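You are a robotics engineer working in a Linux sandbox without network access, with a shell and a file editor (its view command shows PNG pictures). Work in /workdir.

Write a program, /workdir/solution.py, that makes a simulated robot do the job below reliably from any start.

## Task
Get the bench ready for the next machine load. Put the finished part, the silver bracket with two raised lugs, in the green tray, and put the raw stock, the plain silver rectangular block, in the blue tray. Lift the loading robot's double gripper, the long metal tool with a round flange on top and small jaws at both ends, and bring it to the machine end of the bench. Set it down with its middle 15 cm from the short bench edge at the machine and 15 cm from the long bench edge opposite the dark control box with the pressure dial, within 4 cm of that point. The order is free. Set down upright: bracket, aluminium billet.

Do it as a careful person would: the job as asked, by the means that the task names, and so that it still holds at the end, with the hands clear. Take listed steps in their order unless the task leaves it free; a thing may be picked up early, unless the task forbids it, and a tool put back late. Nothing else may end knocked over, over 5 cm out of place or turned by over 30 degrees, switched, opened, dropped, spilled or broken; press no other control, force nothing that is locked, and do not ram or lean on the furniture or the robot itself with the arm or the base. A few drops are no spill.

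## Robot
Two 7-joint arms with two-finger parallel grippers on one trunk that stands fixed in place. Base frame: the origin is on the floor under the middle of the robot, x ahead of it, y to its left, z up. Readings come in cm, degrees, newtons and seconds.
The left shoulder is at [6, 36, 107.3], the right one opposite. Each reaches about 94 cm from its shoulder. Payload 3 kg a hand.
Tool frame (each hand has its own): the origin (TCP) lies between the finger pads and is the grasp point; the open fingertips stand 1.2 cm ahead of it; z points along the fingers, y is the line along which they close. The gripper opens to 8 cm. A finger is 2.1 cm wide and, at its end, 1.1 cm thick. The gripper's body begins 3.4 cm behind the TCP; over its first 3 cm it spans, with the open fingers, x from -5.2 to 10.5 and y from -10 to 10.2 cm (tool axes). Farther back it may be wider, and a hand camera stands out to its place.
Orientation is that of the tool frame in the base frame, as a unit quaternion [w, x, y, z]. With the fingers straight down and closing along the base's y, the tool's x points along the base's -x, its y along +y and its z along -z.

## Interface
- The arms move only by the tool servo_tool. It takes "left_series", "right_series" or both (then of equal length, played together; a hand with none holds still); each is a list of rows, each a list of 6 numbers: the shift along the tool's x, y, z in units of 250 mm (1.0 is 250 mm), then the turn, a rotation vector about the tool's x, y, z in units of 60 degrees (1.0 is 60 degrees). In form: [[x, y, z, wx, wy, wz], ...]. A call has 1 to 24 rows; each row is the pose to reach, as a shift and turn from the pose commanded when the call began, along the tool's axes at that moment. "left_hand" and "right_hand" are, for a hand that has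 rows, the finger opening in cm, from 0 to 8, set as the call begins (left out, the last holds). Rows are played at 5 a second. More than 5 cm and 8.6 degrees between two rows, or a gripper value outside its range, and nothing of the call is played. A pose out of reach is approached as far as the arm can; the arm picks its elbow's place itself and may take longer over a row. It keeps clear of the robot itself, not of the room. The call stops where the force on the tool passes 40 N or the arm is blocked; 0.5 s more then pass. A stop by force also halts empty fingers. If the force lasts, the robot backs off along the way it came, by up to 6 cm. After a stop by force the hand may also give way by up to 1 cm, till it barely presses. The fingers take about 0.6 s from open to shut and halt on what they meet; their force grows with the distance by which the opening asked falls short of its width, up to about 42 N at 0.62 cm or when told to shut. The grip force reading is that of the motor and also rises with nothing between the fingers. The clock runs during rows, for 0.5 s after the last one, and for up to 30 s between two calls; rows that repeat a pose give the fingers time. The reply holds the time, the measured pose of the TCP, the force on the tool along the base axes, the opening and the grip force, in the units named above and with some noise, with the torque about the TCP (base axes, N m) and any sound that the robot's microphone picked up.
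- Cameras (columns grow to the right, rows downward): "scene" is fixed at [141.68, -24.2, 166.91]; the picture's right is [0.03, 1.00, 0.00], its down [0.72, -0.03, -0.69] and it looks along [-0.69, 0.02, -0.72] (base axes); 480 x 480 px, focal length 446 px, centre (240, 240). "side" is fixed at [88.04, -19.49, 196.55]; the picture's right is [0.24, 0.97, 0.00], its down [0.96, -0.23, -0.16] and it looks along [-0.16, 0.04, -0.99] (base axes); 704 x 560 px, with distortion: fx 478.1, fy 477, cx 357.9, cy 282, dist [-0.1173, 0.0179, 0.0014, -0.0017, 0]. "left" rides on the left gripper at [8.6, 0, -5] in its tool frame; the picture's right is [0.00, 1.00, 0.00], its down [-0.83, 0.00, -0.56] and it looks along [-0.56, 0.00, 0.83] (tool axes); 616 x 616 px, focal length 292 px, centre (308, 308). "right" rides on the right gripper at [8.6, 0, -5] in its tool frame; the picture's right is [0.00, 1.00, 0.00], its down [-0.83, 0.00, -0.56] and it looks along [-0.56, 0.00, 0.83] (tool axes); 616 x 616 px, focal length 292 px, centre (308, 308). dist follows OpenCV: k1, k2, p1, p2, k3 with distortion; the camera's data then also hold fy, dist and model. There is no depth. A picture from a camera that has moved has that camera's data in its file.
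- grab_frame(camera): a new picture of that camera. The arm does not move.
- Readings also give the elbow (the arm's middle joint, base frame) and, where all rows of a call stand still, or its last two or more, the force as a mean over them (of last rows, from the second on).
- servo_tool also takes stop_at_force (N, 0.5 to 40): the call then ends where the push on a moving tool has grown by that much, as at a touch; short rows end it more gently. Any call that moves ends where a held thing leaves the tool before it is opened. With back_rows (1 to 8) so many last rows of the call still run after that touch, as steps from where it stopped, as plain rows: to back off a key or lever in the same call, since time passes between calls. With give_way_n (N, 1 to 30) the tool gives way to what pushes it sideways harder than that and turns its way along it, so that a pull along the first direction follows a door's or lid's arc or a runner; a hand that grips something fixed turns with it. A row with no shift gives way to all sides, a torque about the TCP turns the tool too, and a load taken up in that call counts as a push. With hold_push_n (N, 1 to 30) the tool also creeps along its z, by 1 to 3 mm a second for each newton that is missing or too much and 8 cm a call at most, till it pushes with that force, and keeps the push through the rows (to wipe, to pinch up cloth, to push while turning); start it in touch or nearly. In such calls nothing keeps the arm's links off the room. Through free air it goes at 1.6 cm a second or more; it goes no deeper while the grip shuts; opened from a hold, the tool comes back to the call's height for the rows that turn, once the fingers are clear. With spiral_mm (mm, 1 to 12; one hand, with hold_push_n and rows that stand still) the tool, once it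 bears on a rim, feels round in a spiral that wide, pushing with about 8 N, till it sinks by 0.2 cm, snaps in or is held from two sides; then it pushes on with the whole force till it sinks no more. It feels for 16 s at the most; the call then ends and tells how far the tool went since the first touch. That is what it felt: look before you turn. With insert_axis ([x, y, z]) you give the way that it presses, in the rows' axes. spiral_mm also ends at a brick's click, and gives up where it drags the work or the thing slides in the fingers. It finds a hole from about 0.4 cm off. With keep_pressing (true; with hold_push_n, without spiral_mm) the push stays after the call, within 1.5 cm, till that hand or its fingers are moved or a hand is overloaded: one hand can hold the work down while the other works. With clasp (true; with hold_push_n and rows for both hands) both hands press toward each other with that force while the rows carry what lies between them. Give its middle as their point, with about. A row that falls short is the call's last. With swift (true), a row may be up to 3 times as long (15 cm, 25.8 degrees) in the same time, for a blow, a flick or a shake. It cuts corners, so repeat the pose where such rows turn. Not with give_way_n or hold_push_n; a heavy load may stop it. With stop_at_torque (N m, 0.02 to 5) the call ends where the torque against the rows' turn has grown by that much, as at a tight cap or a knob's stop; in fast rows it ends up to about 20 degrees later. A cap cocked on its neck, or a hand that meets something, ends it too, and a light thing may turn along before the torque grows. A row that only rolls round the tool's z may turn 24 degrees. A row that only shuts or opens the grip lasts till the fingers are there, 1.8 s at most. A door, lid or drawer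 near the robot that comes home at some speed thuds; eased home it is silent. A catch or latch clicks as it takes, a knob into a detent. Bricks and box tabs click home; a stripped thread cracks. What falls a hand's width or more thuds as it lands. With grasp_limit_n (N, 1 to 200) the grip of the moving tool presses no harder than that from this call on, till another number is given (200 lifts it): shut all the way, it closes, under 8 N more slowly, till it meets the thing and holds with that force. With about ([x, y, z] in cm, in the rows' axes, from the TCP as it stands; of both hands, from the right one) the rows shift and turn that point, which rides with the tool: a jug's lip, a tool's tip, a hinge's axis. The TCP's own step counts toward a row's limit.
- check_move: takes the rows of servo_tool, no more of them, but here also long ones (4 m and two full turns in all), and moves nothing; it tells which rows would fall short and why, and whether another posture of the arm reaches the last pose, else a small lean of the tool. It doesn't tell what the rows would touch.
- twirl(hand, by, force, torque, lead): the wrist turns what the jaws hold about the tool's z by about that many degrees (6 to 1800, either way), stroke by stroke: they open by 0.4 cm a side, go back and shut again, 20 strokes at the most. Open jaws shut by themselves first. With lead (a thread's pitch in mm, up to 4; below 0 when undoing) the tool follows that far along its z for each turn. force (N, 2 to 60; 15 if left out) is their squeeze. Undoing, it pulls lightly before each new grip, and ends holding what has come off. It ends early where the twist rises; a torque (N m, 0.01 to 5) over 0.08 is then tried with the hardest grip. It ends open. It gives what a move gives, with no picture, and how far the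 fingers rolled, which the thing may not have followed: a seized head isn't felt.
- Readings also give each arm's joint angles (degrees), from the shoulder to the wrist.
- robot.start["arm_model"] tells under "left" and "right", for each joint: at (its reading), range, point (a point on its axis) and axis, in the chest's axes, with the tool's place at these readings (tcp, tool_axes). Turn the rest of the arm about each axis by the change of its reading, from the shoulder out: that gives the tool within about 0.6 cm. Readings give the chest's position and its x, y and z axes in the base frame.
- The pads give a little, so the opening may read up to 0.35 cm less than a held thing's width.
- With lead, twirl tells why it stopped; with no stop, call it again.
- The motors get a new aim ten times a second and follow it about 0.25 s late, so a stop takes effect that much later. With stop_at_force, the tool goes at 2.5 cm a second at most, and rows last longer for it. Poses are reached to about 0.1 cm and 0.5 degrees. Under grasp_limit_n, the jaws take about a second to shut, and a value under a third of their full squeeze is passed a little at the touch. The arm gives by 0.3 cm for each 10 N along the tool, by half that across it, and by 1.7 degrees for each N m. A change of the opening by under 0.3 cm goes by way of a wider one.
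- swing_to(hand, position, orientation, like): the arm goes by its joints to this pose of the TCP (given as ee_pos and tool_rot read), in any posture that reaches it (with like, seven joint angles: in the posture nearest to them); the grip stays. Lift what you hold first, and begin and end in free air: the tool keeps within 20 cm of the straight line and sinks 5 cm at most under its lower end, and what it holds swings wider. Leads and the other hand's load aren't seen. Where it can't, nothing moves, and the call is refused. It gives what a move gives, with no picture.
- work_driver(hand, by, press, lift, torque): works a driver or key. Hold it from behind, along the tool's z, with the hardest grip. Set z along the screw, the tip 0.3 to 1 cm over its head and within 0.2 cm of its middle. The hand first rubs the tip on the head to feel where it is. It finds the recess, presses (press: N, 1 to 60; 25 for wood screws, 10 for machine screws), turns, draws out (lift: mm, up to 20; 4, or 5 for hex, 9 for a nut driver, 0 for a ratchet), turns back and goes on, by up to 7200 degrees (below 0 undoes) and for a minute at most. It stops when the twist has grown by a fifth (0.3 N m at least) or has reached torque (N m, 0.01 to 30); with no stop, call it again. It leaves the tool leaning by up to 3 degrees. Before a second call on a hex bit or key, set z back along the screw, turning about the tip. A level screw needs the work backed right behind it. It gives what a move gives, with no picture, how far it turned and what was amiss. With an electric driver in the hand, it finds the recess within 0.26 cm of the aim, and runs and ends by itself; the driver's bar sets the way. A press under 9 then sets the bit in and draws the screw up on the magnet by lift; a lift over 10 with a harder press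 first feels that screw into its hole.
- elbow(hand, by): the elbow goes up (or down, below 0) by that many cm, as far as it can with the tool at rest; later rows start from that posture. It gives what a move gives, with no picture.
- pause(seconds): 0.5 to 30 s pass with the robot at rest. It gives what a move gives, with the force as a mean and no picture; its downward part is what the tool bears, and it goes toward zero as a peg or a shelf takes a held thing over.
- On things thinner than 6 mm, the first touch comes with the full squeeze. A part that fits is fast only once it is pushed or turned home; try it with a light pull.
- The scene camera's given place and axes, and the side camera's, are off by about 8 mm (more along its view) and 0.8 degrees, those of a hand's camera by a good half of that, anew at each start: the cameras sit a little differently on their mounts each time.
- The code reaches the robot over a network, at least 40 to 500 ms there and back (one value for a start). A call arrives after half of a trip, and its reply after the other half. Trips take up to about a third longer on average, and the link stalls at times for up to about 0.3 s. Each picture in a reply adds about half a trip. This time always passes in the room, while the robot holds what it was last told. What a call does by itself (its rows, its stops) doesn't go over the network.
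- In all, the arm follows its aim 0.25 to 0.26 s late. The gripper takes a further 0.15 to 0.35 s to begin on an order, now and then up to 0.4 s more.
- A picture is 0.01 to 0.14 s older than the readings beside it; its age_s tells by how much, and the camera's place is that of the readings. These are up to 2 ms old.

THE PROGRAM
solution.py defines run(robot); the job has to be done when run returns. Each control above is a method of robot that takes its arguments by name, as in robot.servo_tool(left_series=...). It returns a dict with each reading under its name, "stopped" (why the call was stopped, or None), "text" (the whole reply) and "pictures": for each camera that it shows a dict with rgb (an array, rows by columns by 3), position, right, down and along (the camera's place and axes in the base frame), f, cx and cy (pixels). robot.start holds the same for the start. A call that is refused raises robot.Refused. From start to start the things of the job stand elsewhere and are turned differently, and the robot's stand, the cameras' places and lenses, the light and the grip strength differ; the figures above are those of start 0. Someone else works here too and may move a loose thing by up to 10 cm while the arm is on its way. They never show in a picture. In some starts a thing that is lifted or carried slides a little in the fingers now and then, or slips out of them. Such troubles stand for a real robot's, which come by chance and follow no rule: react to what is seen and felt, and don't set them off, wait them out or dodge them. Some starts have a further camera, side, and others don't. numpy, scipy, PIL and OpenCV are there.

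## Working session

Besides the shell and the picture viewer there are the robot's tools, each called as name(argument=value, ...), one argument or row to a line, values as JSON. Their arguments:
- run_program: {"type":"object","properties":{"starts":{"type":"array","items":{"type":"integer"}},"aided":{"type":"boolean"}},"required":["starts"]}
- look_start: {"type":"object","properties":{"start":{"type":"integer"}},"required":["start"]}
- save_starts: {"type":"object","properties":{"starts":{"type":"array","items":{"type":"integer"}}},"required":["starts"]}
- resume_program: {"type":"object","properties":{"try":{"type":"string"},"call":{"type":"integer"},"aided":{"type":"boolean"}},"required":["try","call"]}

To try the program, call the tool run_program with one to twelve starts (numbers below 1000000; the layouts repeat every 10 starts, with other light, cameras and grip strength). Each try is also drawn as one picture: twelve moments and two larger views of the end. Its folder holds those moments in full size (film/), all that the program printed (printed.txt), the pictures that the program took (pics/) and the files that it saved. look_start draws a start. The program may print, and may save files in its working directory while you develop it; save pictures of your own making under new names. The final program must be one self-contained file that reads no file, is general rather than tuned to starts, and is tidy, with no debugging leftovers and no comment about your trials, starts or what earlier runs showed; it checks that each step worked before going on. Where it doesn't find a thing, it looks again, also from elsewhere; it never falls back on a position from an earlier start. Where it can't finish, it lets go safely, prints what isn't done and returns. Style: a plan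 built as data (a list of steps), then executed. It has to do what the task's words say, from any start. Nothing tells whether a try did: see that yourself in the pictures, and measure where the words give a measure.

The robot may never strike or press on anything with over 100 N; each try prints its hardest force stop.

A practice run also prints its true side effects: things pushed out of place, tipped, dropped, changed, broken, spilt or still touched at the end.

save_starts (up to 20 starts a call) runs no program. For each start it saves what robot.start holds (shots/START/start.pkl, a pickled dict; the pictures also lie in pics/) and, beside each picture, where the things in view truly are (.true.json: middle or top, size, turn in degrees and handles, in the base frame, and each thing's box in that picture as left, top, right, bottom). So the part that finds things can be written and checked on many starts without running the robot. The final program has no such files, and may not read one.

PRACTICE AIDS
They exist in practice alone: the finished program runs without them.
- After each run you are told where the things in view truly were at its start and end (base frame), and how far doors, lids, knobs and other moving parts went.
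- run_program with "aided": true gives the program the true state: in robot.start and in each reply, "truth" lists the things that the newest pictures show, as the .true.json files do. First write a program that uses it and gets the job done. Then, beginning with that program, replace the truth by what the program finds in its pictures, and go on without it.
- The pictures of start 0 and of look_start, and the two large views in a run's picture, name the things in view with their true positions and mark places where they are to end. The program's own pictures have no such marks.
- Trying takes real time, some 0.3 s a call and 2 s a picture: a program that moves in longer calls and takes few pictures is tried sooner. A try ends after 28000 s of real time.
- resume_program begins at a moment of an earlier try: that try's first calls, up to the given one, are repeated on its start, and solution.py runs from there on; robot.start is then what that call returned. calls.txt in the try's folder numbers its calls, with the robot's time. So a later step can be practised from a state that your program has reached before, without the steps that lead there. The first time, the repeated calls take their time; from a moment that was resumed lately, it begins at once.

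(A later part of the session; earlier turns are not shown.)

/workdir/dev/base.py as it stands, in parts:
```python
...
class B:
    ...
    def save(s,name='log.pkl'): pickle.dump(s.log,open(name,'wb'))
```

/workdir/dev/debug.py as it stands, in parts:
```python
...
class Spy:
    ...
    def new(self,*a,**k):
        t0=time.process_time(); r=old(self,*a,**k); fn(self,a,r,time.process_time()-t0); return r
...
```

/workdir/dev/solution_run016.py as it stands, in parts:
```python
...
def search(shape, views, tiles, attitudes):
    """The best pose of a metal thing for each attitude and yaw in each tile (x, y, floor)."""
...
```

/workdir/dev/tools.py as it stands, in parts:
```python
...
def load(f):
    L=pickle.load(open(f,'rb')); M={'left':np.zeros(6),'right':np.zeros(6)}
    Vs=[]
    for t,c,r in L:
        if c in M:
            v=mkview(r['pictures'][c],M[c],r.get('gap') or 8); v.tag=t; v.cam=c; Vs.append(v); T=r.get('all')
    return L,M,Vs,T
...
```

run_program(
  starts=[0,2,5,9],
  aided=true,
)

```text
start 0: the program ran to its end; ended at 533 s after 203 calls; force stops 0; side effects: billet tipped; picture: runs/018_start0/film.png
truly, at the start (base frame, cm): clamped bracket middle [62.6, 8.9, 86.8], turned -99.0 degrees; out tray top [79.7, -15.4, 85.4], turned -87.0 degrees; aluminium billet middle [68.7, 15.9, 87.0], turned 56.0 degrees; tray top [91.4, -53.8, 85.4], turned -110.0 degrees; double gripper middle [59.0, -28.5, 87.3], turned -109.0 degrees; loading bench top top [84.0, -5.0, 85.0], turned -180.0 degrees; second gripper left jaw middle [55.9, -37.6, 86.3], slid to 0.0 (shut 0.0, open 0.5); second gripper right jaw middle [58.6, -38.5, 86.3], slid to 0.0 (shut 0.0, open 0.5); first gripper left jaw middle [62.2, -19.5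, 86.3], slid to 0.0 (shut 0.0, open 0.5); first gripper right jaw middle [64.9, -20.4, 86.3], slid to 0.0 (shut 0.0, open 0.5); chip brush middle [80.5, 6.2, 85.8], turned -90.0 degrees
truly, at the end (base frame, cm): clamped bracket middle [81.5, -17.3, 87.2], turned -134.0 degrees; out tray top [82.1, -16.3, 85.4], turned -87.0 degrees; aluminium billet middle [89.5, -54.2, 87.4], turned -13.0 degrees; tray top [92.7, -54.7, 85.4], turned -115.0 degrees; double gripper middle [59.0, -28.5, 87.3], turned -109.0 degrees; loading bench top top [84.0, -5.0, 85.0], turned -180.0 degrees; second gripper left jaw middle [55.9, -37.6, 86.3], slid to 0.0 (shut 0.0, open 0.5); second gripper right jaw middle [58.6, -38.5, 86.3], slid to 0.0 (shut 0.0, open 0.5); first gripper left jaw middle [62.2, -19.5, 86.3], slid to 0.0 (shut 0.0, open 0.5); first gripper right jaw middle [64.9, -20.4, 86.3], slid to 0.0 (shut 0.0, open 0.5)
truly, parts that move: second gripper left jaw slides from 0 (shut) to 5 (open) mm: 0 at the start, 0 to 0 on the way, 0 at the end; second gripper right jaw slides from 0 (shut) to 5 (open) mm: 0 at the start, 0 to 0 on the way, 0 at the end; first gripper left jaw slides from 0 (shut) to 5 (open) mm: 0 at the start, 0 to 0 on the way, 0 at the end; first gripper right jaw slides from 0 (shut) to 5 (open) mm: 0 at the start, 0 to 0 on the way, 0 at the end; gauge lift lever turns from 0 (shut) to 55 (open) degrees: -0 at the start, -0 to -0 on the way, -0 at the end; spray bottle trigger turns from 0 (shut) to 20 (open) degrees: -0 at the start, -0 to -0 on the way, -0 at the end; gauge plunger slides from 0 (shut) to 25 (open) mm: -0 at the start, -0 to -0 on the way, -0 at the end; clamp lever turns from 0 (shut) to 60 (open) degrees: 60 at the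 start, 60 to 60 on the way, 60 at the end
billet: it is not where it was; looking again | billet: tipped on purpose at 4.8/6; looking again | bracket: tipped on purpose at 2.4/3; looking again

start 2: the program ran to its end; ended at 468 s after 176 calls; force stops 0; side effects: none; picture: runs/018_start2/film.png
truly, at the start (base frame, cm): clamped bracket middle [73.5, 0.0, 86.8], turned -134.0 degrees; out tray top [82.4, -17.1, 85.4], turned 102.0 degrees; aluminium billet middle [53.3, -7.7, 87.0], turned -9.0 degrees; tray top [91.9, -48.3, 85.4], turned -129.0 degrees; double gripper middle [56.2, -40.2, 87.3], turned -117.0 degrees; loading bench top top [84.0, -5.0, 85.0], turned -180.0 degrees; second gripper left jaw middle [51.9, -48.8, 86.3], slid to 0.0 (shut 0.0, open 0.5); second gripper right jaw middle [54.5, -50.1, 86.3], slid to 0.0 (shut 0.0, open 0.5); first gripper left jaw middle [60.5, -31.7, 86.3], slid to 0.0 (shut 0.0, open 0.5); first gripper right jaw middle [63.1, -33.0, 86.3], slid to 0.0 (shut 0.0, open 0.5); chip brush middle [80.5, 6.2, 85.8], turned -90.0 degrees
truly, at the end (base frame, cm): clamped bracket middle [81.7, -18.7, 87.2], turned -160.0 degrees; out tray top [85.8, -18.0, 85.4], turned 101.0 degrees; aluminium billet middle [89.2, -48.8, 87.4], turned -34.0 degrees; tray top [91.9, -48.3, 85.4], turned -129.0 degrees; double gripper middle [56.2, -40.2, 87.3], turned -117.0 degrees; loading bench top top [84.0, -5.0, 85.0], turned -180.0 degrees; second gripper left jaw middle [51.9, -48.8, 86.3], slid to 0.0 (shut 0.0, open 0.5); second gripper right jaw middle [54.5, -50.1, 86.3], slid to 0.0 (shut 0.0, open 0.5); first gripper left jaw middle [60.5, -31.7, 86.3], slid to 0.0 (shut 0.0, open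 0.5); first gripper right jaw middle [63.1, -33.0, 86.3], slid to 0.0 (shut 0.0, open 0.5)
truly, parts that move: second gripper left jaw slides from 0 (shut) to 5 (open) mm: 0 at the start, 0 to 0 on the way, 0 at the end; second gripper right jaw slides from 0 (shut) to 5 (open) mm: 0 at the start, 0 to 0 on the way, 0 at the end; first gripper left jaw slides from 0 (shut) to 5 (open) mm: 0 at the start, 0 to 0 on the way, 0 at the end; first gripper right jaw slides from 0 (shut) to 5 (open) mm: 0 at the start, 0 to 0 on the way, 0 at the end; gauge lift lever turns from 0 (shut) to 55 (open) degrees: -0 at the start, -0 to -0 on the way, -0 at the end; load tilt button slides from 0 (shut) to 4 (open) mm: -0 at the start, -0 to -0 on the way, -0 at the end; level button slides from 0 (shut) to 4 (open) mm: -0 at the start, -0 to -0 on the way, -0 at the end; air valve turns from 0 (shut) to 90 (open) degrees: 90 at the start, 90 to 90 on the way, 90 at the end
billet: stopped in row 1 (right hand): the held thing left the tool; t | bracket: tipped on purpose at 1.7/2; looking again

start 5: the program ran to its end; ended at 456 s after 179 calls; force stops 0; side effects: none; picture: runs/018_start5/film.png
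truly, at the start (base frame, cm): clamped bracket middle [54.5, 17.0, 86.8], turned 139.0 degrees; out tray top [85.0, -22.0, 85.4], turned 180.0 degrees; aluminium billet middle [51.4, -12.8, 87.0], turned -50.0 degrees; tray top [88.8, -46.3, 85.4], turned -165.0 degrees; double gripper middle [60.8, -31.6, 87.3], turned -38.0 degrees; loading bench top top [84.0, -10.0, 85.0], turned -180.0 degrees; first gripper left jaw middle [53.3, -25.7, 86.3], slid to 0.0 (shut 0.0, open 0.5); first gripper right jaw middle [55.1, -23.4, 86.3], slid to 0.0 (shut 0.0, open 0.5); second gripper left jaw middle [68.3, -37.6, 86.3], slid to 0.0 (shut 0.0, open 0.5); second gripper right jaw middle [70.1, -35.3, 86.3], slid to 0.0 (shut 0.0, open 0.5); chip brush middle [80.5, 1.2, 85.8], turned -90.0 degrees
truly, at the end (base frame, cm): clamped bracket middle [88.1, -27.6, 87.2], turned 104.0 degrees; out tray top [89.3, -23.6, 85.4], turned 179.0 degrees; aluminium billet middle [86.9, -43.8, 87.4], turned 19.0 degrees; tray top [88.8, -46.3, 85.4], turned -165.0 degrees; double gripper middle [60.8, -31.6, 87.3], turned -38.0 degrees; loading bench top top [84.0, -10.0, 85.0], turned -180.0 degrees; first gripper left jaw middle [53.3, -25.7, 86.3], slid to 0.0 (shut 0.0, open 0.5); first gripper right jaw middle [55.1, -23.4, 86.3], slid to 0.0 (shut 0.0, open 0.5); second gripper left jaw middle [68.3, -37.6, 86.3], slid to 0.0 (shut 0.0, open 0.5); second gripper right jaw middle [70.1, -35.3, 86.3], slid to 0.0 (shut 0.0, open 0.5)
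truly, parts that move: first gripper left jaw slides from 0 (shut) to 5 (open) mm: 0 at the start, 0 to 0 on the way, 0 at the end; first gripper right jaw slides from 0 (shut) to 5 (open) mm: 0 at the start, 0 to 0 on the way, 0 at the end; second gripper left jaw slides from 0 (shut) to 5 (open) mm: 0 at the start, 0 to 0 on the way, 0 at the end; second gripper right jaw slides from 0 (shut) to 5 (open) mm: 0 at the start, 0 to 0 on the way, 0 at the end; gauge lift lever turns from 0 (shut) to 55 (open) degrees: -0 at the start, -0 to -0 on the way, -0 at the end; load tilt button slides from 0 (shut) to 4 (open) mm: -0 at the start, -0 to -0 on the way, -0 at the end; level button slides from 0 (shut) to 4 (open) mm: -0 at the start, -0 to -0 on the way, -0 at the end; gauge plunger slides from 0 (shut) to 25 (open) mm: -0 at the start, -0 to -0 on the way, -0 at the end
billet: tipped on purpose at 2.4/4; looking again | billet: no way to move it was found | NOT DONE: bring the billet to its place | bracket: a move was refused: row 1 steps farther than a row can; nothi

start 9: the program ran to its end; ended at 599 s after 205 calls; force stops 0; side effects: none; picture: runs/018_start9/film.png
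truly, at the start (base frame, cm): clamped bracket middle [63.1, 25.4, 86.8], turned -169.0 degrees; out tray top [85.0, -12.0, 85.4], turned 180.0 degrees; aluminium billet middle [70.9, -16.5, 87.0], turned 98.0 degrees; tray top [95.8, -51.2, 85.4], turned -56.0 degrees; double gripper middle [63.3, -30.3, 87.3], turned -133.0 degrees; loading bench top top [84.0, 0.0, 85.0], turned -180.0 degrees; chip brush middle [80.5, 11.2, 85.8], turned -90.0 degrees; second gripper left jaw middle [56.9, -37.4, 86.3], slid to 0.0 (shut 0.0, open 0.5); second gripper right jaw middle [59.0, -39.3, 86.3], slid to 0.0 (shut 0.0, open 0.5); first gripper left jaw middle [69.8, -23.3, 86.3], slid to 0.0 (shut 0.0, open 0.5); finished parts tray middle [85.0, -12.0, 86.2], turned 180.0 degrees; first gripper right jaw middle [71.9, -25.2, 86.3], slid to 0.0 (shut 0.0, open 0.5); sponge middle [87.5, 18.0, 86.6]
truly, at the end (base frame, cm): clamped bracket middle [84.2, -17.5, 87.2], turned 54.0 degrees; out tray top [85.2, -14.5, 85.4], turned -179.0 degrees; aluminium billet middle [92.9, -53.4, 87.4], turned -23.0 degrees; tray top [96.8, -52.7, 85.4], turned -53.0 degrees; double gripper middle [63.3, -30.3, 87.3], turned -133.0 degrees; loading bench top top [84.0, 0.0, 85.0], turned -180.0 degrees; second gripper left jaw middle [56.9, -37.4, 86.3], slid to 0.0 (shut 0.0, open 0.5); second gripper right jaw middle [59.0, -39.3, 86.3], slid to 0.0 (shut 0.0, open 0.5)
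truly, parts that move: second gripper left jaw slides from 0 (shut) to 5 (open) mm: 0 at the start, 0 to 0 on the way, 0 at the end; second gripper right jaw slides from 0 (shut) to 5 (open) mm: 0 at the start, 0 to 0 on the way, 0 at the end; first gripper left jaw slides from 0 (shut) to 5 (open) mm: 0 at the start, 0 to 0 on the way, 0 at the end; first gripper right jaw slides from 0 (shut) to 5 (open) mm: 0 at the start, 0 to 0 on the way, 0 at the end; gauge lift lever turns from 0 (shut) to 55 (open) degrees: -0 at the start, -0 to -0 on the way, -0 at the end; gauge plunger slides from 0 (shut) to 25 (open) mm: -0 at the start, -0 to -0 on the way, -0 at the end; load tilt button slides from 0 (shut) to 4 (open) mm: -0 at the start, -0 to -0 on the way, -0 at the end; air valve turns from 0 (shut) to 90 (open) degrees: 90 at the start, 90 to 90 on the way, 90 at the end
billet: tipped on purpose at 2.1/3; looking again | bracket: tipped on purpose at 3.0/4; looking again | bracket: stopped in row 14 (right hand): the arm was blocked (forearm  | bring the bracket to its place: stopped in row 4 (right hand): the arm | NOT DONE: bring the bracket to its place
```

```bash
cd /workdir && for s in 0 2 5 9; do echo == $s; grep -n -E -A4 "SLIDE" runs/018_start$s/debug.txt | cut -c1-200; grep -E "^[a-zN]" runs/018_start$s/debug.txt | cut -c1-200; done
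```

```text
== 0
25:  SLIDE [ 78.5 -38.9  88.4  58.   -0.4] -> [ 75.6 -38.9  88.4  57.6  -0.1] asked [ 75.5 -38.9  88.4  58.   -0.4] [1.9, 0.6, 4.2] None
26-      truth aluminium billet [75.6, -38.9, 86.1] yaw -14.0 tilt 90
27-  [68] recognise 2v 20t 5s billet (75.6,-38.8) yaw 166 st 1 sc 0.68 err 0.09 0.4 [(1, 0.34), (0, 0.27), (2, 0.27)]
28-  [69] choose 2s right w 5.0 open 8.0 pick [ 75.4 -39.5  86.8  76.4 -25. ] put [ 72.1 -44.4  88.   76.4  54. ] cost 11.0 OnFreeBench
29-  [71] still? billet (75.5,-38.8) yaw 347 st 1 sc 0.68 err 0.15 0.8
--
55:  SLIDE [ 76.  -15.1  89.   46.7   0.2] -> [ 79.  -15.1  89.   46.7   0.2] asked [ 79.  -15.1  89.   46.7   0.2] [-0.9, 0.5, 7.0] None
56-      truth clamped bracket [78.3, -16.2, 86.4] yaw 74.0 tilt 100
57-      truth out tray [82.1, -16.3, 85.4] yaw -87.0 tilt None
58-  [135] tray update green tray (82.3,-16.2) yaw 93 st 0 sc 0.85 err 0.23 -0.1
59-  [135] recognise 2v 22t 8s bracket (78.4,-16.1) yaw 345 st 1 sc 0.59 err 0.12 1.0 [(1, 0.31), (0, 0.29), (1, 0.29)]
done: look over the bench
billet: it is not where it was; looking again
billet: tipped on purpose at 4.8/6; looking again
done: bring the billet to its place
bracket: tipped on purpose at 2.4/3; looking again
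done: bring the bracket to its place
done: see the billet at its place
done: see the bracket at its place
done: take the hands clear
elbow y min -44.9
== 2
16:  SLIDE [54.9 -6.2 88.4 31.4  0.2] -> [54.9 -9.  88.4 31.5 -0.1] asked [54.9 -9.2 88.4 31.4  0.2] [0.0, 2.3, 6.8] None
17-      truth aluminium billet [55.0, -9.1, 86.1] yaw -79.0 tilt 90
18-  [56] recognise 2v 11t 4s billet (55.0,-9.1) yaw 101 st 1 sc 0.67 err 0.04 -0.0 [(1, 0.34), (0, 0.32), (2, 0.23)]
19-  [57] choose 5s right w 5.0 open 8.0 pick [ 55.7  -9.   86.8 191.  -25. ] put [ 59.4  -6.1  88.  191.   54. ] cost 10.9 OnFreeBench
20-  [59] still? billet (55.0,-9.2) yaw 101 st 1 sc 0.60 err 0.06 -0.1
--
46:  SLIDE [ 76.9 -18.   89.   74.3   0.2] -> [ 81.9 -18.   89.   74.3  -0. ] asked [ 81.9 -18.   89.   74.3   0.2] [-1.0, -0.2, 4.6] None
47-      truth clamped bracket [80.3, -18.9, 86.4] yaw 43.0 tilt 100
48-      truth out tray [85.8, -18.0, 85.4] yaw 101.0 tilt None
49-  [126] tray update green tray (86.0,-18.0) yaw 101 st 0 sc 0.71 err 0.25 0.3
50-  [126] recognise 2v 19t 7s bracket (80.4,-19.0) yaw 313 st 1 sc 0.61 err 0.15 -0.2 [(0, 0.36), (0, 0.32), (0, 0.32)]
done: look over the bench
billet: stopped in row 1 (right hand): the held thing left the tool; the commanded pose is now the measured one; looking again
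done: bring the billet to its place
bracket: tipped on purpose at 1.7/2; looking again
done: bring the bracket to its place
done: see the billet at its place
done: see the bracket at its place
done: take the hands clear
elbow y min -42.74
== 5
30:  SLIDE [ 77.7 -17.4  89.4  14.5   0.4] -> [ 81.9 -19.9  89.3  14.5   0.4] asked [ 82.  -19.9  89.4  14.5   0.4] [-1.0, 1.1, 5.5] None
31-      truth clamped bracket [82.2, -19.4, 87.3] yaw 179.0 tilt 63
32-      truth out tray [89.2, -23.6, 85.4] yaw 179.0 tilt None
33-  [78] tray update green tray (89.0,-23.6) yaw -1 st 0 sc 0.80 err 0.17 -0.1
34-  [78] recognise 2v 18t 5s bracket (82.4,-19.2) yaw 84 st 1 sc 0.38 err 0.24 -4.6 [(1, 0.32), (1, 0.29), (1, 0.28)]
done: look over the bench
billet: tipped on purpose at 2.4/4; looking again
billet: no way to move it was found
NOT DONE: bring the billet to its place
bracket: a move was refused: row 1 steps farther than a row can; nothing moved; looking again
done: bring the bracket to its place
done: see the billet at its place
done: see the bracket at its place
done: take the hands clear
elbow y min -52.42
== 9
19:  SLIDE [ 87.4 -44.7  88.6 114.2  11.9] -> [ 83.2 -42.3  88.6 114.1  12.1] asked [ 83.  -42.2  88.6 114.2  11.9] [1.0, -0.8, 6.9] None
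20-      truth aluminium billet [83.4, -41.8, 86.1] yaw 67.0 tilt 90
21-  [57] tray update blue tray (97.2,-52.7) yaw 126 st 0 sc 0.76 err 0.46 -0.5
22-  [57] recognise 2v 13t 4s billet (83.5,-41.8) yaw 67 st 1 sc 0.78 err 0.09 -0.2 [(1, 0.41), (2, 0.26), (0, 0.19)]
23-  [58] choose 3s right w 5.0 open 8.0 pick [ 82.8 -41.6  86.9 -23.2 -25. ] put [ 77.9 -42.6  88.1 -98.2  54. ] cost 13.5 OnFreeBench
--
50:  SLIDE [ 85.1  -6.7  88.4  50.2 -24.9] -> [ 85.3  -9.4  88.4  50.3 -25.3] asked [ 85.1  -9.7  88.4  50.2 -24.9] [0.1, 1.5, 7.1] None
51-      truth clamped bracket [84.8, -9.5, 86.4] yaw -41.0 tilt 100
52-      truth out tray [85.2, -14.5, 85.4] yaw -179.0 tilt None
53-  [128] tray update green tray (85.2,-14.5) yaw 0 st 0 sc 0.85 err 0.03 -0.5
54-  [128] recognise 2v 22t 7s bracket (84.9,-9.6) yaw 49 st 1 sc 0.67 err 0.10 -0.0 [(1, 0.35), (1, 0.31), (0, 0.28)]
done: look over the bench
billet: tipped on purpose at 2.1/3; looking again
done: bring the billet to its place
bracket: tipped on purpose at 3.0/4; looking again
bracket: stopped in row 14 (right hand): the arm was blocked (forearm on something outside); the commanded pose is now the measured one; looking again
bring the bracket to its place: stopped in row 4 (right hand): the arm was blocked (forearm on something outside); the commanded pose is now the measured one
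NOT DONE: bring the bracket to its place
done: see the billet at its place
done: see the bracket at its place
done: take the hands clear
elbow y min -47.33
```

```bash
cd /workdir && sed -n 50,90p runs/018_start9/debug.txt | cut -c1-220; grep -n -E "^1(2[5-9]|[3-6][0-9]) " runs/018_start9/arm.txt | cut -c1-160
```

```text
  SLIDE [ 85.1  -6.7  88.4  50.2 -24.9] -> [ 85.3  -9.4  88.4  50.3 -25.3] asked [ 85.1  -9.7  88.4  50.2 -24.9] [0.1, 1.5, 7.1] None
      truth clamped bracket [84.8, -9.5, 86.4] yaw -41.0 tilt 100
      truth out tray [85.2, -14.5, 85.4] yaw -179.0 tilt None
  [128] tray update green tray (85.2,-14.5) yaw 0 st 0 sc 0.85 err 0.03 -0.5
  [128] recognise 2v 22t 7s bracket (84.9,-9.6) yaw 49 st 1 sc 0.67 err 0.10 -0.0 [(1, 0.35), (1, 0.31), (0, 0.28)]
  [129] choose 5s right w 3.1 open 6.1 pick [ 84.7  -9.4  87.2  49.  -12. ] put [ 63.1  -6.1  86.8 -56.  -12. ] cost 43.4 OnFreeBench
  [131] still? bracket (84.8,-9.6) yaw 49 st 1 sc 0.56 err 0.11 -0.1
  [133] still? bracket (84.9,-9.6) yaw 49 st 1 sc 0.63 err 0.11 0.4
    [136] t=392.2 right [84.68, -9.4, 87.24] gap 2.98 F [0.1, -0.9, 0.3] 
    [142] t=414.7 right [63.12, -6.12, 86.84] gap 2.98 F [0.0, 0.2, 0.0] stopped in row 14 (right hand): touch
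      truth clamped bracket [62.9, -6.4, 86.0] yaw -145.0 tilt 100
  [148] recognise 1v 5t 1s bracket (62.8,-6.4) yaw 304 st 1 sc 0.59 err 0.06 -0.8 [(0, 0.31), (0, 0.23), (1, 0.15)]
    [149] t=439.2 right [43.07, -41.84, 115.8] gap 7.95 F [0.3, 0.4, -1.0] stopped in row 14 (right hand): the arm was blocked (forearm on something outside)
    [149] note ['the right forearm leant on something, up to 27 N', 'stops so far: 1']
    [150] note ['the right forearm leant on something, up to 11 N', 'stops so far: 1']
bracket: stopped in row 14 (right hand): the arm was blocked (forearm on something outside); the commanded pose is now the measured one; looking again
    [151] t=442.7 right [43.02, -42.07, 116.06] gap 7.95 F [0.3, 0.6, 0.5] stopped in row 4 (right hand): the arm was blocked (forearm on something outside)
    [151] note ['the right forearm leant on something, up to 20 N', 'stops so far: 2']
    [152] note ['the right forearm leant on something, up to 7 N', 'stops so far: 2']
bring the bracket to its place: stopped in row 4 (right hand): the arm was blocked (forearm on something outside); the commanded pose is now the measured one
NOT DONE: bring the bracket to its place
    [153] note ['stops so far: 2']
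    [154] note ['stops so far: 2']
    [156] note ['stops so far: 2']
    [157] note ['stops so far: 2']
  [158] recognise 2v 15t 4s billet (93.0,-53.5) yaw 157 st 0 sc 0.76 err 0.15 0.4 [(2, 0.33), (1, 0.21), (0, 0.2)]
done: see the billet at its place
    [159] note ['stops so far: 2']
    [161] note ['stops so far: 2']
    [162] note ['stops so far: 2']
  [163] recognise 2v 17t 5s bracket (62.8,-6.6) yaw 310 st 1 sc 0.43 err 0.20 5.3 [(0, 0.38), (1, 0.28), (0, 0.26)]
    [164] note ['stops so far: 2']
    [165] note ['stops so far: 2']
  [166] choose 4s left w 5.8 open 8 pick [ 62.1  -7.1  86.9  40.3 -25. ] put [63.2 -5.8 88.2 40.3 54. ] cost 17.8 OnFreeBench
    [167] note ['stops so far: 2']
  [168] still? bracket (62.8,-6.5) yaw 305 st 1 sc 0.53 err 0.11 -0.3
    [169] note ['stops so far: 2']
  [170] still? bracket (62.9,-6.5) yaw 305 st 1 sc 0.58 err 0.08 -0.0
    [171] note ['stops so far: 2']
    [172] note ['stops so far: 2']
    [173] t=507.1 left [62.1, -6.99, 87.01] gap 5.67 F [-0.8, 0.8, 2.4] 
93:125 swing_to 358.7 right [ 76 -20 102] e [ 27 -32 132] j [  8  27   4  92  10  49 -43]
94:127 servo_tool 362.5 right [ 72 -11 102] e [ 24 -28 133] j [28 23 -7 99 -2 44 20]
95:130 servo_tool 381.7 right [ 83 -11  97] e [ 35 -28 120] j [ 13  52   6  58   2  60 -33]
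96:132 servo_tool 384.6 right [85 -9 92] e [ 36 -27 115] j [ 15  62   6  46   1  62 -32]
97:134 servo_tool 387.1 right [85 -9 91] e [ 36 -27 115] j [ 15  62   6  48   1  60 -33]
98:135 servo_tool 390.2 right [85 -9 87] e [ 37 -27 113] j [ 15  65   6  49   1  56 -33]
99:136 servo_tool 392.2 right [85 -9 87] e [ 37 -27 113] j [ 15  65   6  47   1  58 -34]
100:137 servo_tool 394.6 right [85 -9 92] e [ 36 -27 115] j [ 15  61   6  49   1  60 -33]
101:138 servo_tool 399.1 right [78 -8 92] e [ 31 -25 125] j [24 42 -4 82  1 44  6]
102:139 servo_tool 403.6 right [70 -7 92] e [ 26 -23 129] j [ 39  34 -15  97  -1  42  48]
103:140 servo_tool 408.2 right [63 -6 92] e [ 22 -21 132] j [ 53  28 -25 106   0  47  87]
104:141 servo_tool 410.9 right [63 -6 89] e [ 23 -20 130] j [ 52  32 -24 106   1  43  87]
105:142 servo_tool 414.7 right [63 -6 87] e [ 24 -20 129] j [ 52  34 -24 107   1  42  87]
106:143 servo_tool 417.0 right [63 -6 87] e [ 24 -20 129] j [ 52  34 -24 107   1  42  87]
107:144 servo_tool 419.3 right [63 -6 92] e [ 22 -21 131] j [ 53  29 -25 106   0  47  87]
108:145 servo_tool 421.4 right [63 -6 97] e [ 21 -22 133] j [ 53  24 -26 104  -2  53  87]
109:146 servo_tool 423.2 right [ 62  -4 100] e [ 20 -23 134] j [ 55  22 -25 103  -3  56  89]
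110:147 swing_to 424.9 right [ 62  -4 100] e [ 21 -25 134] j [ 39  20  -7 103 -11  57  94]
111:149 servo_tool 439.2 right [ 43 -42 116] e [ -5 -45 137] j [ 23 -38 -25 138 -15  77   8]
112:150 servo_tool 441.0 right [ 45 -38 114] e [ -4 -43 138] j [ 23 -35 -22 139 -14  73  16]
113:151 servo_tool 442.7 right [ 43 -42 116] e [ -5 -44 137] j [ 22 -38 -25 138 -15  77   7]
114:152 servo_tool 444.5 right [ 45 -39 115] e [ -3 -43 137] j [ 22 -35 -22 139 -13  73  15]
115:153 servo_tool 448.1 right [ 80 -51 102] e [ 30 -35 129] j [ 12  35 -29  85  22  50 -11]
116:154 swing_to 449.9 right [ 80 -51 102] e [ 29 -39 130] j [-4 32 -9 85  7 48 -4]
117:156 servo_tool 453.7 right [ 85 -43 102] e [ 34 -34 123] j [ 10  47 -20  60   3  65  52]
118:157 swing_to 455.2 right [ 85 -42 102] e [ 34 -36 124] j [ 2 46 -7 60 -8 65 57]
119:159 servo_tool 468.1 right [ 61  -2 106] e [ 21 -29 135] j [23 17  7 98  9 66 88]
120:161 servo_tool 472.0 right [ 58  -5 106] e [ 21 -29 136] j [ 19  15  10 100   5  72  45]
121:162 swing_to 473.5 right [ 58  -5 106] e [ 20 -28 136] j [ 28  15   0 100   7  72  44]
122:164 servo_tool 489.7 right [ 42 -44 117] e [ -6 -41 137] j [ 12 -37 -19 137 -12  79  -1]
123:165 swing_to 491.4 right [ 42 -44 117] e [ -5 -35 138] j [ -7 -35  -5 137  -3  78 -10]
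124:167 servo_tool 496.6 left [ 59 -10  96] e [ 27  22 129] j [ 24  36  28  88 -46  66 110]
125:169 servo_tool 499.5 left [62 -7 91] e [ 28  23 127] j [ 21  39  26  92 -49  57 106]
```

View /workdir/runs/018_start9/film.png

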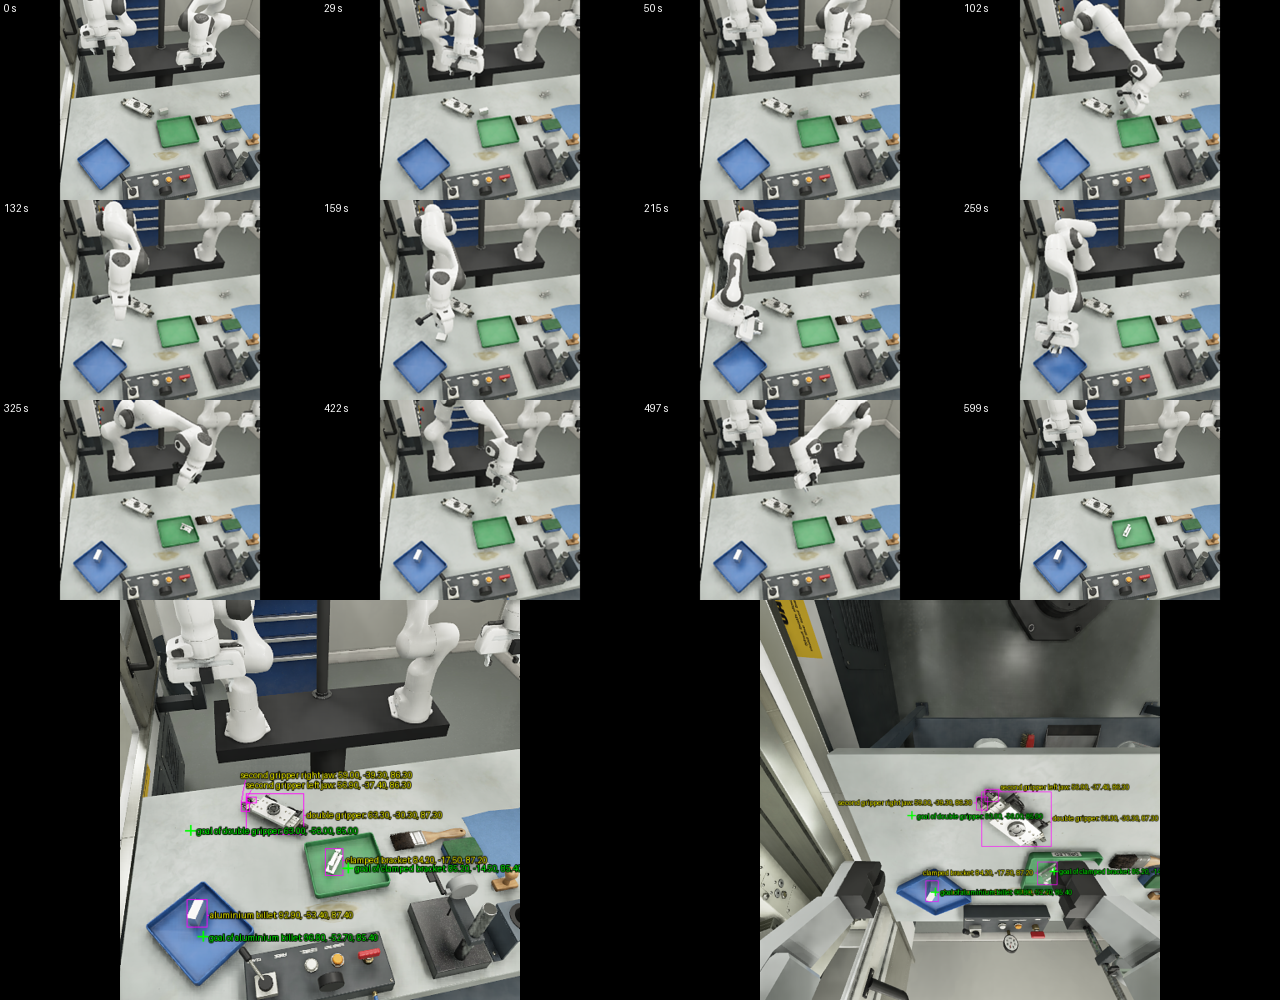

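```bash
cd /workdir && ls shots | tr '\n' ' '; python3 - <<'E'
import pickle,glob,json,numpy as np
for k in range(20):
    try: s=pickle.load(open(f'shots/{k}/start.pkl','rb'))
    except Exception as e: continue
    T=json.load(open(glob.glob(f'shots/{k}/pics/*scene.true.json')[0]))
    T=T if isinstance(T,list) else T.get('things',T)
    b=[t for t in T if 'bench' in t['name']]
    print(k,list(s['pictures']),s['right_ee_pos'],s['right_elbow'],b and b[0].get('top'),np.round(s['pictures']['scene']['position']))
E
```

```text
0 1 10 11 12 13 14 15 16 17 18 19 2 3 4 5 6 7 8 9 0 ['scene', 'right', 'left', 'side'] [44.66, -40.82, 116.91] [-3.38, -35.32, 138.73] [84.0, -5.0, 85.0] [142. -24. 167.]
1 ['scene', 'right', 'left', 'side'] [41.31, -34.84, 115.03] [-6.52, -36.48, 137.62] [84.0, 0.0, 85.0] [126. -23. 173.]
2 ['scene', 'right', 'left', 'side'] [37.54, -37.09, 111.96] [-10.41, -35.92, 135.57] [84.0, -5.0, 85.0] [130.  66. 162.]
3 ['scene', 'right', 'left', 'side'] [43.51, -37.74, 110.8] [-3.84, -35.55, 138.4] [89.0, -5.0, 85.0] [104. -82. 169.]
4 ['scene', 'right', 'left', 'side'] [39.75, -44.21, 110.32] [-6.5, -33.02, 137.09] [84.0, -5.0, 85.0] [141.   3. 153.]
5 ['scene', 'right', 'left', 'side'] [45.49, -37.31, 107.67] [-0.85, -35.73, 139.28] [84.0, -10.0, 85.0] [124.  37. 159.]
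6 ['scene', 'right', 'left', 'side'] [52.77, -38.7, 111.18] [5.48, -35.86, 140.09] [84.0, 0.0, 85.0] [108. -83. 170.]
7 ['scene', 'right', 'left', 'side'] [45.47, -29.65, 117.74] [-2.16, -35.69, 138.86] [84.0, -5.0, 85.0] [109. -78. 168.]
8 ['scene', 'right', 'left', 'side'] [56.7, -36.89, 109.29] [9.94, -35.77, 139.73] [84.0, 0.0, 85.0] [126.  18. 182.]
9 ['scene', 'right', 'left', 'side'] [48.77, -44.78, 117.05] [1.75, -35.8, 139.65] [84.0, 0.0, 85.0] [144. -34. 177.]
10 ['scene', 'right', 'left', 'side'] [45.63, -43.64, 109.11] [-0.34, -35.01, 139.36] [84.0, -5.0, 85.0] [131. -56. 168.]
11 ['scene', 'right', 'left', 'side'] [52.79, -34.03, 113.7] [5.33, -36.12, 139.84] [84.0, 0.0, 85.0] [  75. -101.  149.]
12 ['scene', 'right', 'left', 'side'] [47.55, -45.56, 113.97] [1.08, -35.04, 139.56] [84.0, -5.0, 85.0] [ 55.  58. 184.]
13 ['scene', 'right', 'left', 'side'] [48.36, -46.6, 114.51] [2.16, -35.24, 139.7] [89.0, -5.0, 85.0] [101. -97. 155.]
14 ['scene', 'right', 'left', 'side'] [45.07, -47.48, 118.15] [-1.38, -34.5, 139.04] [84.0, -5.0, 85.0] [133.  25. 147.]
15 ['scene', 'right', 'left', 'side'] [36.58, -40.3, 108.33] [-10.2, -33.41, 135.36] [84.0, -10.0, 85.0] [124. -26. 183.]
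16 ['scene', 'right', 'left', 'side'] [49.58, -35.54, 112.23] [2.12, -35.85, 139.74] [84.0, 0.0, 85.0] [139.   6. 175.]
17 ['scene', 'right', 'left', 'side'] [45.86, -42.95, 109.23] [-0.2, -35.14, 139.22] [84.0, -5.0, 85.0] [110. -72. 173.]
18 ['scene', 'right', 'left', 'side'] [59.23, -34.98, 112.98] [11.52, -35.74, 139.53] [84.0, 0.0, 85.0] [138. -29. 176.]
19 ['scene', 'right', 'left', 'side'] [52.45, -42.72, 107.51] [6.61, -36.49, 139.96] [84.0, 0.0, 85.0] [  90. -106.  151.]
```

```bash
cd /workdir && ls runs/018_start9/film shots/9/pics shots/19/pics
```

```text
runs/018_start9/film:
00_0s.png
01_29s.png
02_50s.png
03_102s.png
04_132s.png
05_159s.png
06_215s.png
07_259s.png
08_325s.png
09_422s.png
10_497s.png
11_599s.png

shots/19/pics:
000_left.json
000_left.png
000_left.true.json
000_right.json
000_right.png
000_right.true.json
000_scene.json
000_scene.png
000_scene.true.json
000_side.json
000_side.png
000_side.true.json

shots/9/pics:
000_left.json
000_left.png
000_left.true.json
000_right.json
000_right.png
000_right.true.json
000_scene.json
000_scene.png
000_scene.true.json
000_side.json
000_side.png
000_side.true.json
```

```bash
cd /workdir && python3 - <<'E'
from PIL import Image
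ims=[Image.open(f'shots/{k}/pics/000_{c}.png').convert('RGB') for k,c in ((9,'scene'),(9,'side'),(8,'scene'),(16,'scene'),(18,'scene'),(19,'side'))]
W=Image.new('RGB',(1900,1130))
x=0
for i,im in enumerate(ims):
    if i==3: x=0
    W.paste(im,(x,0 if i<3 else 565)); x+=im.width+4
W.save('/tmp/m.png'); print([im.size for im in ims])
E
```

```text
[(480, 480), (704, 560), (480, 480), (480, 480), (480, 480), (704, 560)]
```

View /tmp/m.png

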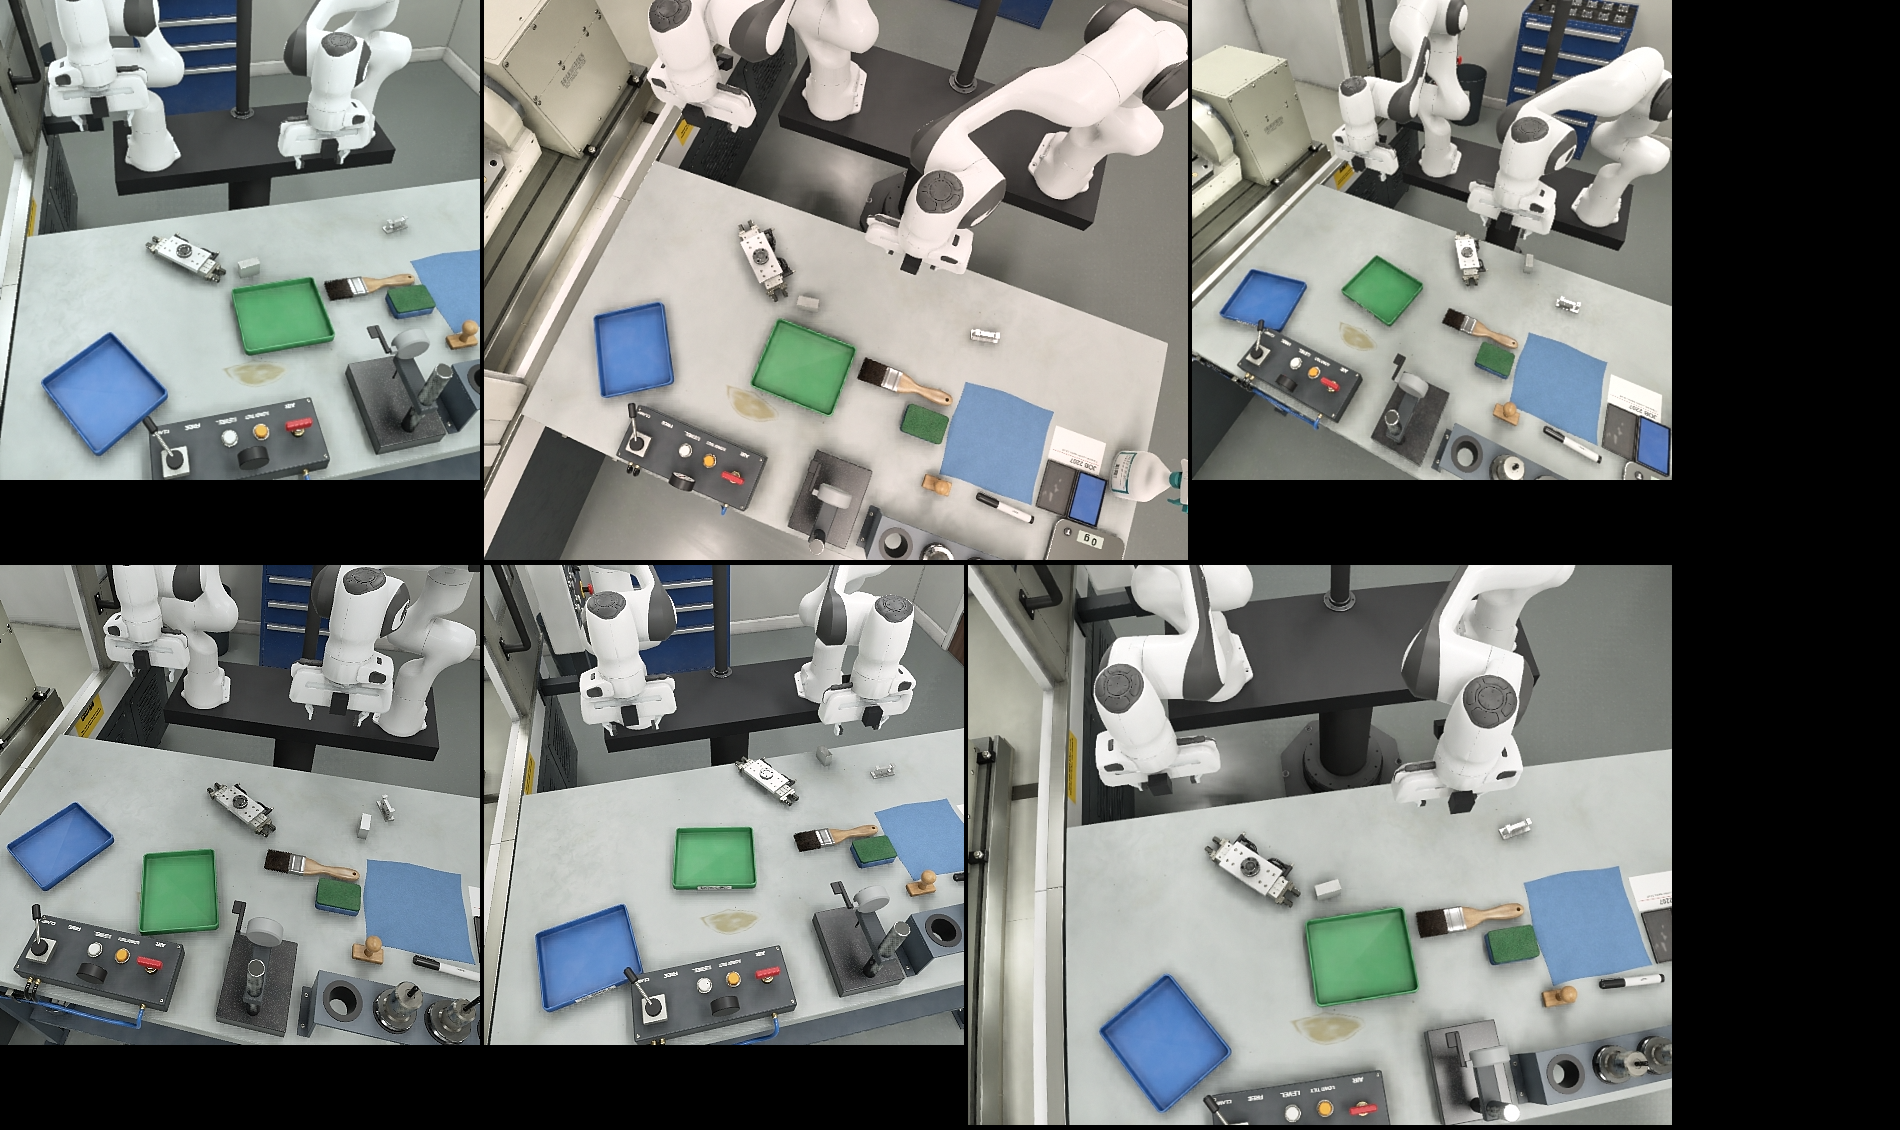

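```bash
cd /workdir && python3 - <<'E'
import glob,re,numpy as np
rows=[]
for f in sorted(glob.glob('runs/01[0-8]_*/arm.txt')):
    prev=None
    for l in open(f):
        m=re.search(r'right \[(.*?)\] e \[(.*?)\] j \[(.*?)\]',l)
        if not m: continue
        h,e,j=(np.array(x.split(),int) for x in m.groups())
        if e[1]<=-40 and e[0]<22: rows.append((e[1],e[0],f.split('/')[1],l.split()[0],h.tolist(),e.tolist(),j[:3].tolist(),prev))
        prev=h.tolist()
print(len(glob.glob('runs/01[0-8]_*/arm.txt')),len(rows))
import collections
print(collections.Counter('home' if abs(r[4][0]-42)<2 and abs(r[4][1]+44)<3 else 'other' for r in rows))
for r in sorted(r for r in rows if abs(r[4][0]-42)<2 and abs(r[4][1]+44)<3)[:8]: print(r[2:])
print()
for r in sorted(r for r in rows if not(abs(r[4][0]-42)<2 and abs(r[4][1]+44)<3))[:30]: print(r[2:])
E
grep -l "leant" runs/*/debug.txt runs/*/printed.txt 2>/dev/null
```

```text
34 72
Counter({'other': 64, 'home': 8})
('018_start0', '153', [42, -44, 117], [-7, -45, 136], [22, -40, -26], [60, -6, 100])
('018_start9', '149', [43, -42, 116], [-5, -45, 137], [23, -38, -25], [62, -4, 100])
('018_start9', '151', [43, -42, 116], [-5, -44, 137], [22, -38, -25], [45, -38, 114])
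('013_start46', '74', [42, -44, 117], [-6, -42, 137], [13, -37, -20], [54, -11, 107])
('014_start33', '245', [42, -44, 117], [-6, -42, 137], [14, -37, -20], [72, -6, 102])
('012_start33', '58', [42, -44, 117], [-6, -41, 137], [12, -37, -19], [67, 1, 106])
('018_start9', '164', [42, -44, 117], [-6, -41, 137], [12, -37, -19], [58, -5, 106])
('012_start33', '95', [42, -44, 117], [-6, -40, 138], [7, -36, -15], [63, -6, 100])

('012_start33', '188', [65, -48, 97], [18, -48, 135], [-65, 20, 46], [72, -48, 97])
('012_start33', '189', [65, -48, 97], [18, -48, 135], [-65, 20, 46], [65, -48, 97])
('013_start45', '43', [63, -66, 104], [20, -46, 135], [-44, 18, 19], [63, -66, 97])
('013_start47', '129', [67, -62, 106], [20, -45, 135], [-39, 17, 17], [88, -42, 99])
('013_start45', '44', [63, -66, 104], [21, -45, 135], [-34, 18, 7], [63, -66, 104])
('011_start35', '42', [63, -66, 104], [21, -44, 135], [-26, 17, -1], [63, -66, 93])
('018_start9', '150', [45, -38, 114], [-4, -43, 138], [23, -35, -22], [43, -42, 116])
('018_start9', '152', [45, -39, 115], [-3, -43, 137], [22, -35, -22], [43, -42, 116])
('010_start39', '101', [67, -58, 106], [20, -43, 136], [-37, 14, 19], [87, -50, 100])
('013_start48', '147', [67, -57, 106], [20, -43, 136], [-38, 14, 20], [89, -48, 99])
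('013_start49', '85', [67, -57, 106], [20, -43, 136], [-36, 14, 18], [86, -50, 99])
('013_start44', '95', [67, -63, 106], [21, -43, 135], [-30, 16, 7], [83, -54, 101])
('013_start44', '97', [65, -65, 106], [21, -43, 135], [-25, 16, 0], [67, -63, 106])
('013_start45', '100', [59, -63, 106], [21, -43, 136], [-22, 15, -6], [85, -43, 101])
('013_start47', '130', [67, -63, 106], [21, -43, 135], [-26, 16, 3], [67, -62, 106])
('010_start30', '79', [58, -60, 106], [19, -42, 137], [-20, 11, -4], [84, -52, 100])
('010_start30', '81', [59, -64, 106], [20, -42, 136], [-23, 12, -2], [58, -60, 106])
('011_start37', '57', [63, -61, 104], [20, -42, 136], [-24, 14, 1], [63, -61, 93])
('013_start47', '72', [63, -61, 104], [20, -42, 136], [-23, 14, -1], [63, -61, 97])
('013_start50', '136', [59, -64, 106], [20, -42, 137], [-21, 13, -4], [59, -60, 106])
('013_start52', '94', [59, -62, 106], [20, -42, 136], [-24, 12, 0], [59, -59, 106])
('012_start33', '318', [62, -62, 106], [21, -42, 135], [-20, 16, -3], [62, -58, 106])
('012_start33', '359', [62, -62, 106], [21, -42, 136], [-16, 16, -8], [77, -27, 102])
('012_start33', '408', [61, -59, 106], [21, -42, 136], [-18, 15, -5], [66, -60, 97])
('013_start44', '43', [63, -61, 104], [21, -42, 135], [-16, 14, -8], [63, -61, 97])
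('013_start45', '102', [63, -61, 106], [21, -42, 135], [-18, 16, -9], [59, -63, 106])
('013_start45', '36', [62, -48, 94], [21, -42, 136], [-30, 15, 19], [62, -31, 93])
('013_start46', '42', [63, -56, 97], [21, -42, 136], [-29, 16, 10], [63, -56, 93])
('013_start47', '132', [65, -65, 106], [21, -42, 136], [-21, 16, -4], [67, -63, 106])
('013_start49', '42', [63, -55, 97], [21, -42, 135], [-22, 16, 4], [63, -55, 93])
runs/008_start39/debug.txt
runs/018_start9/debug.txt
```

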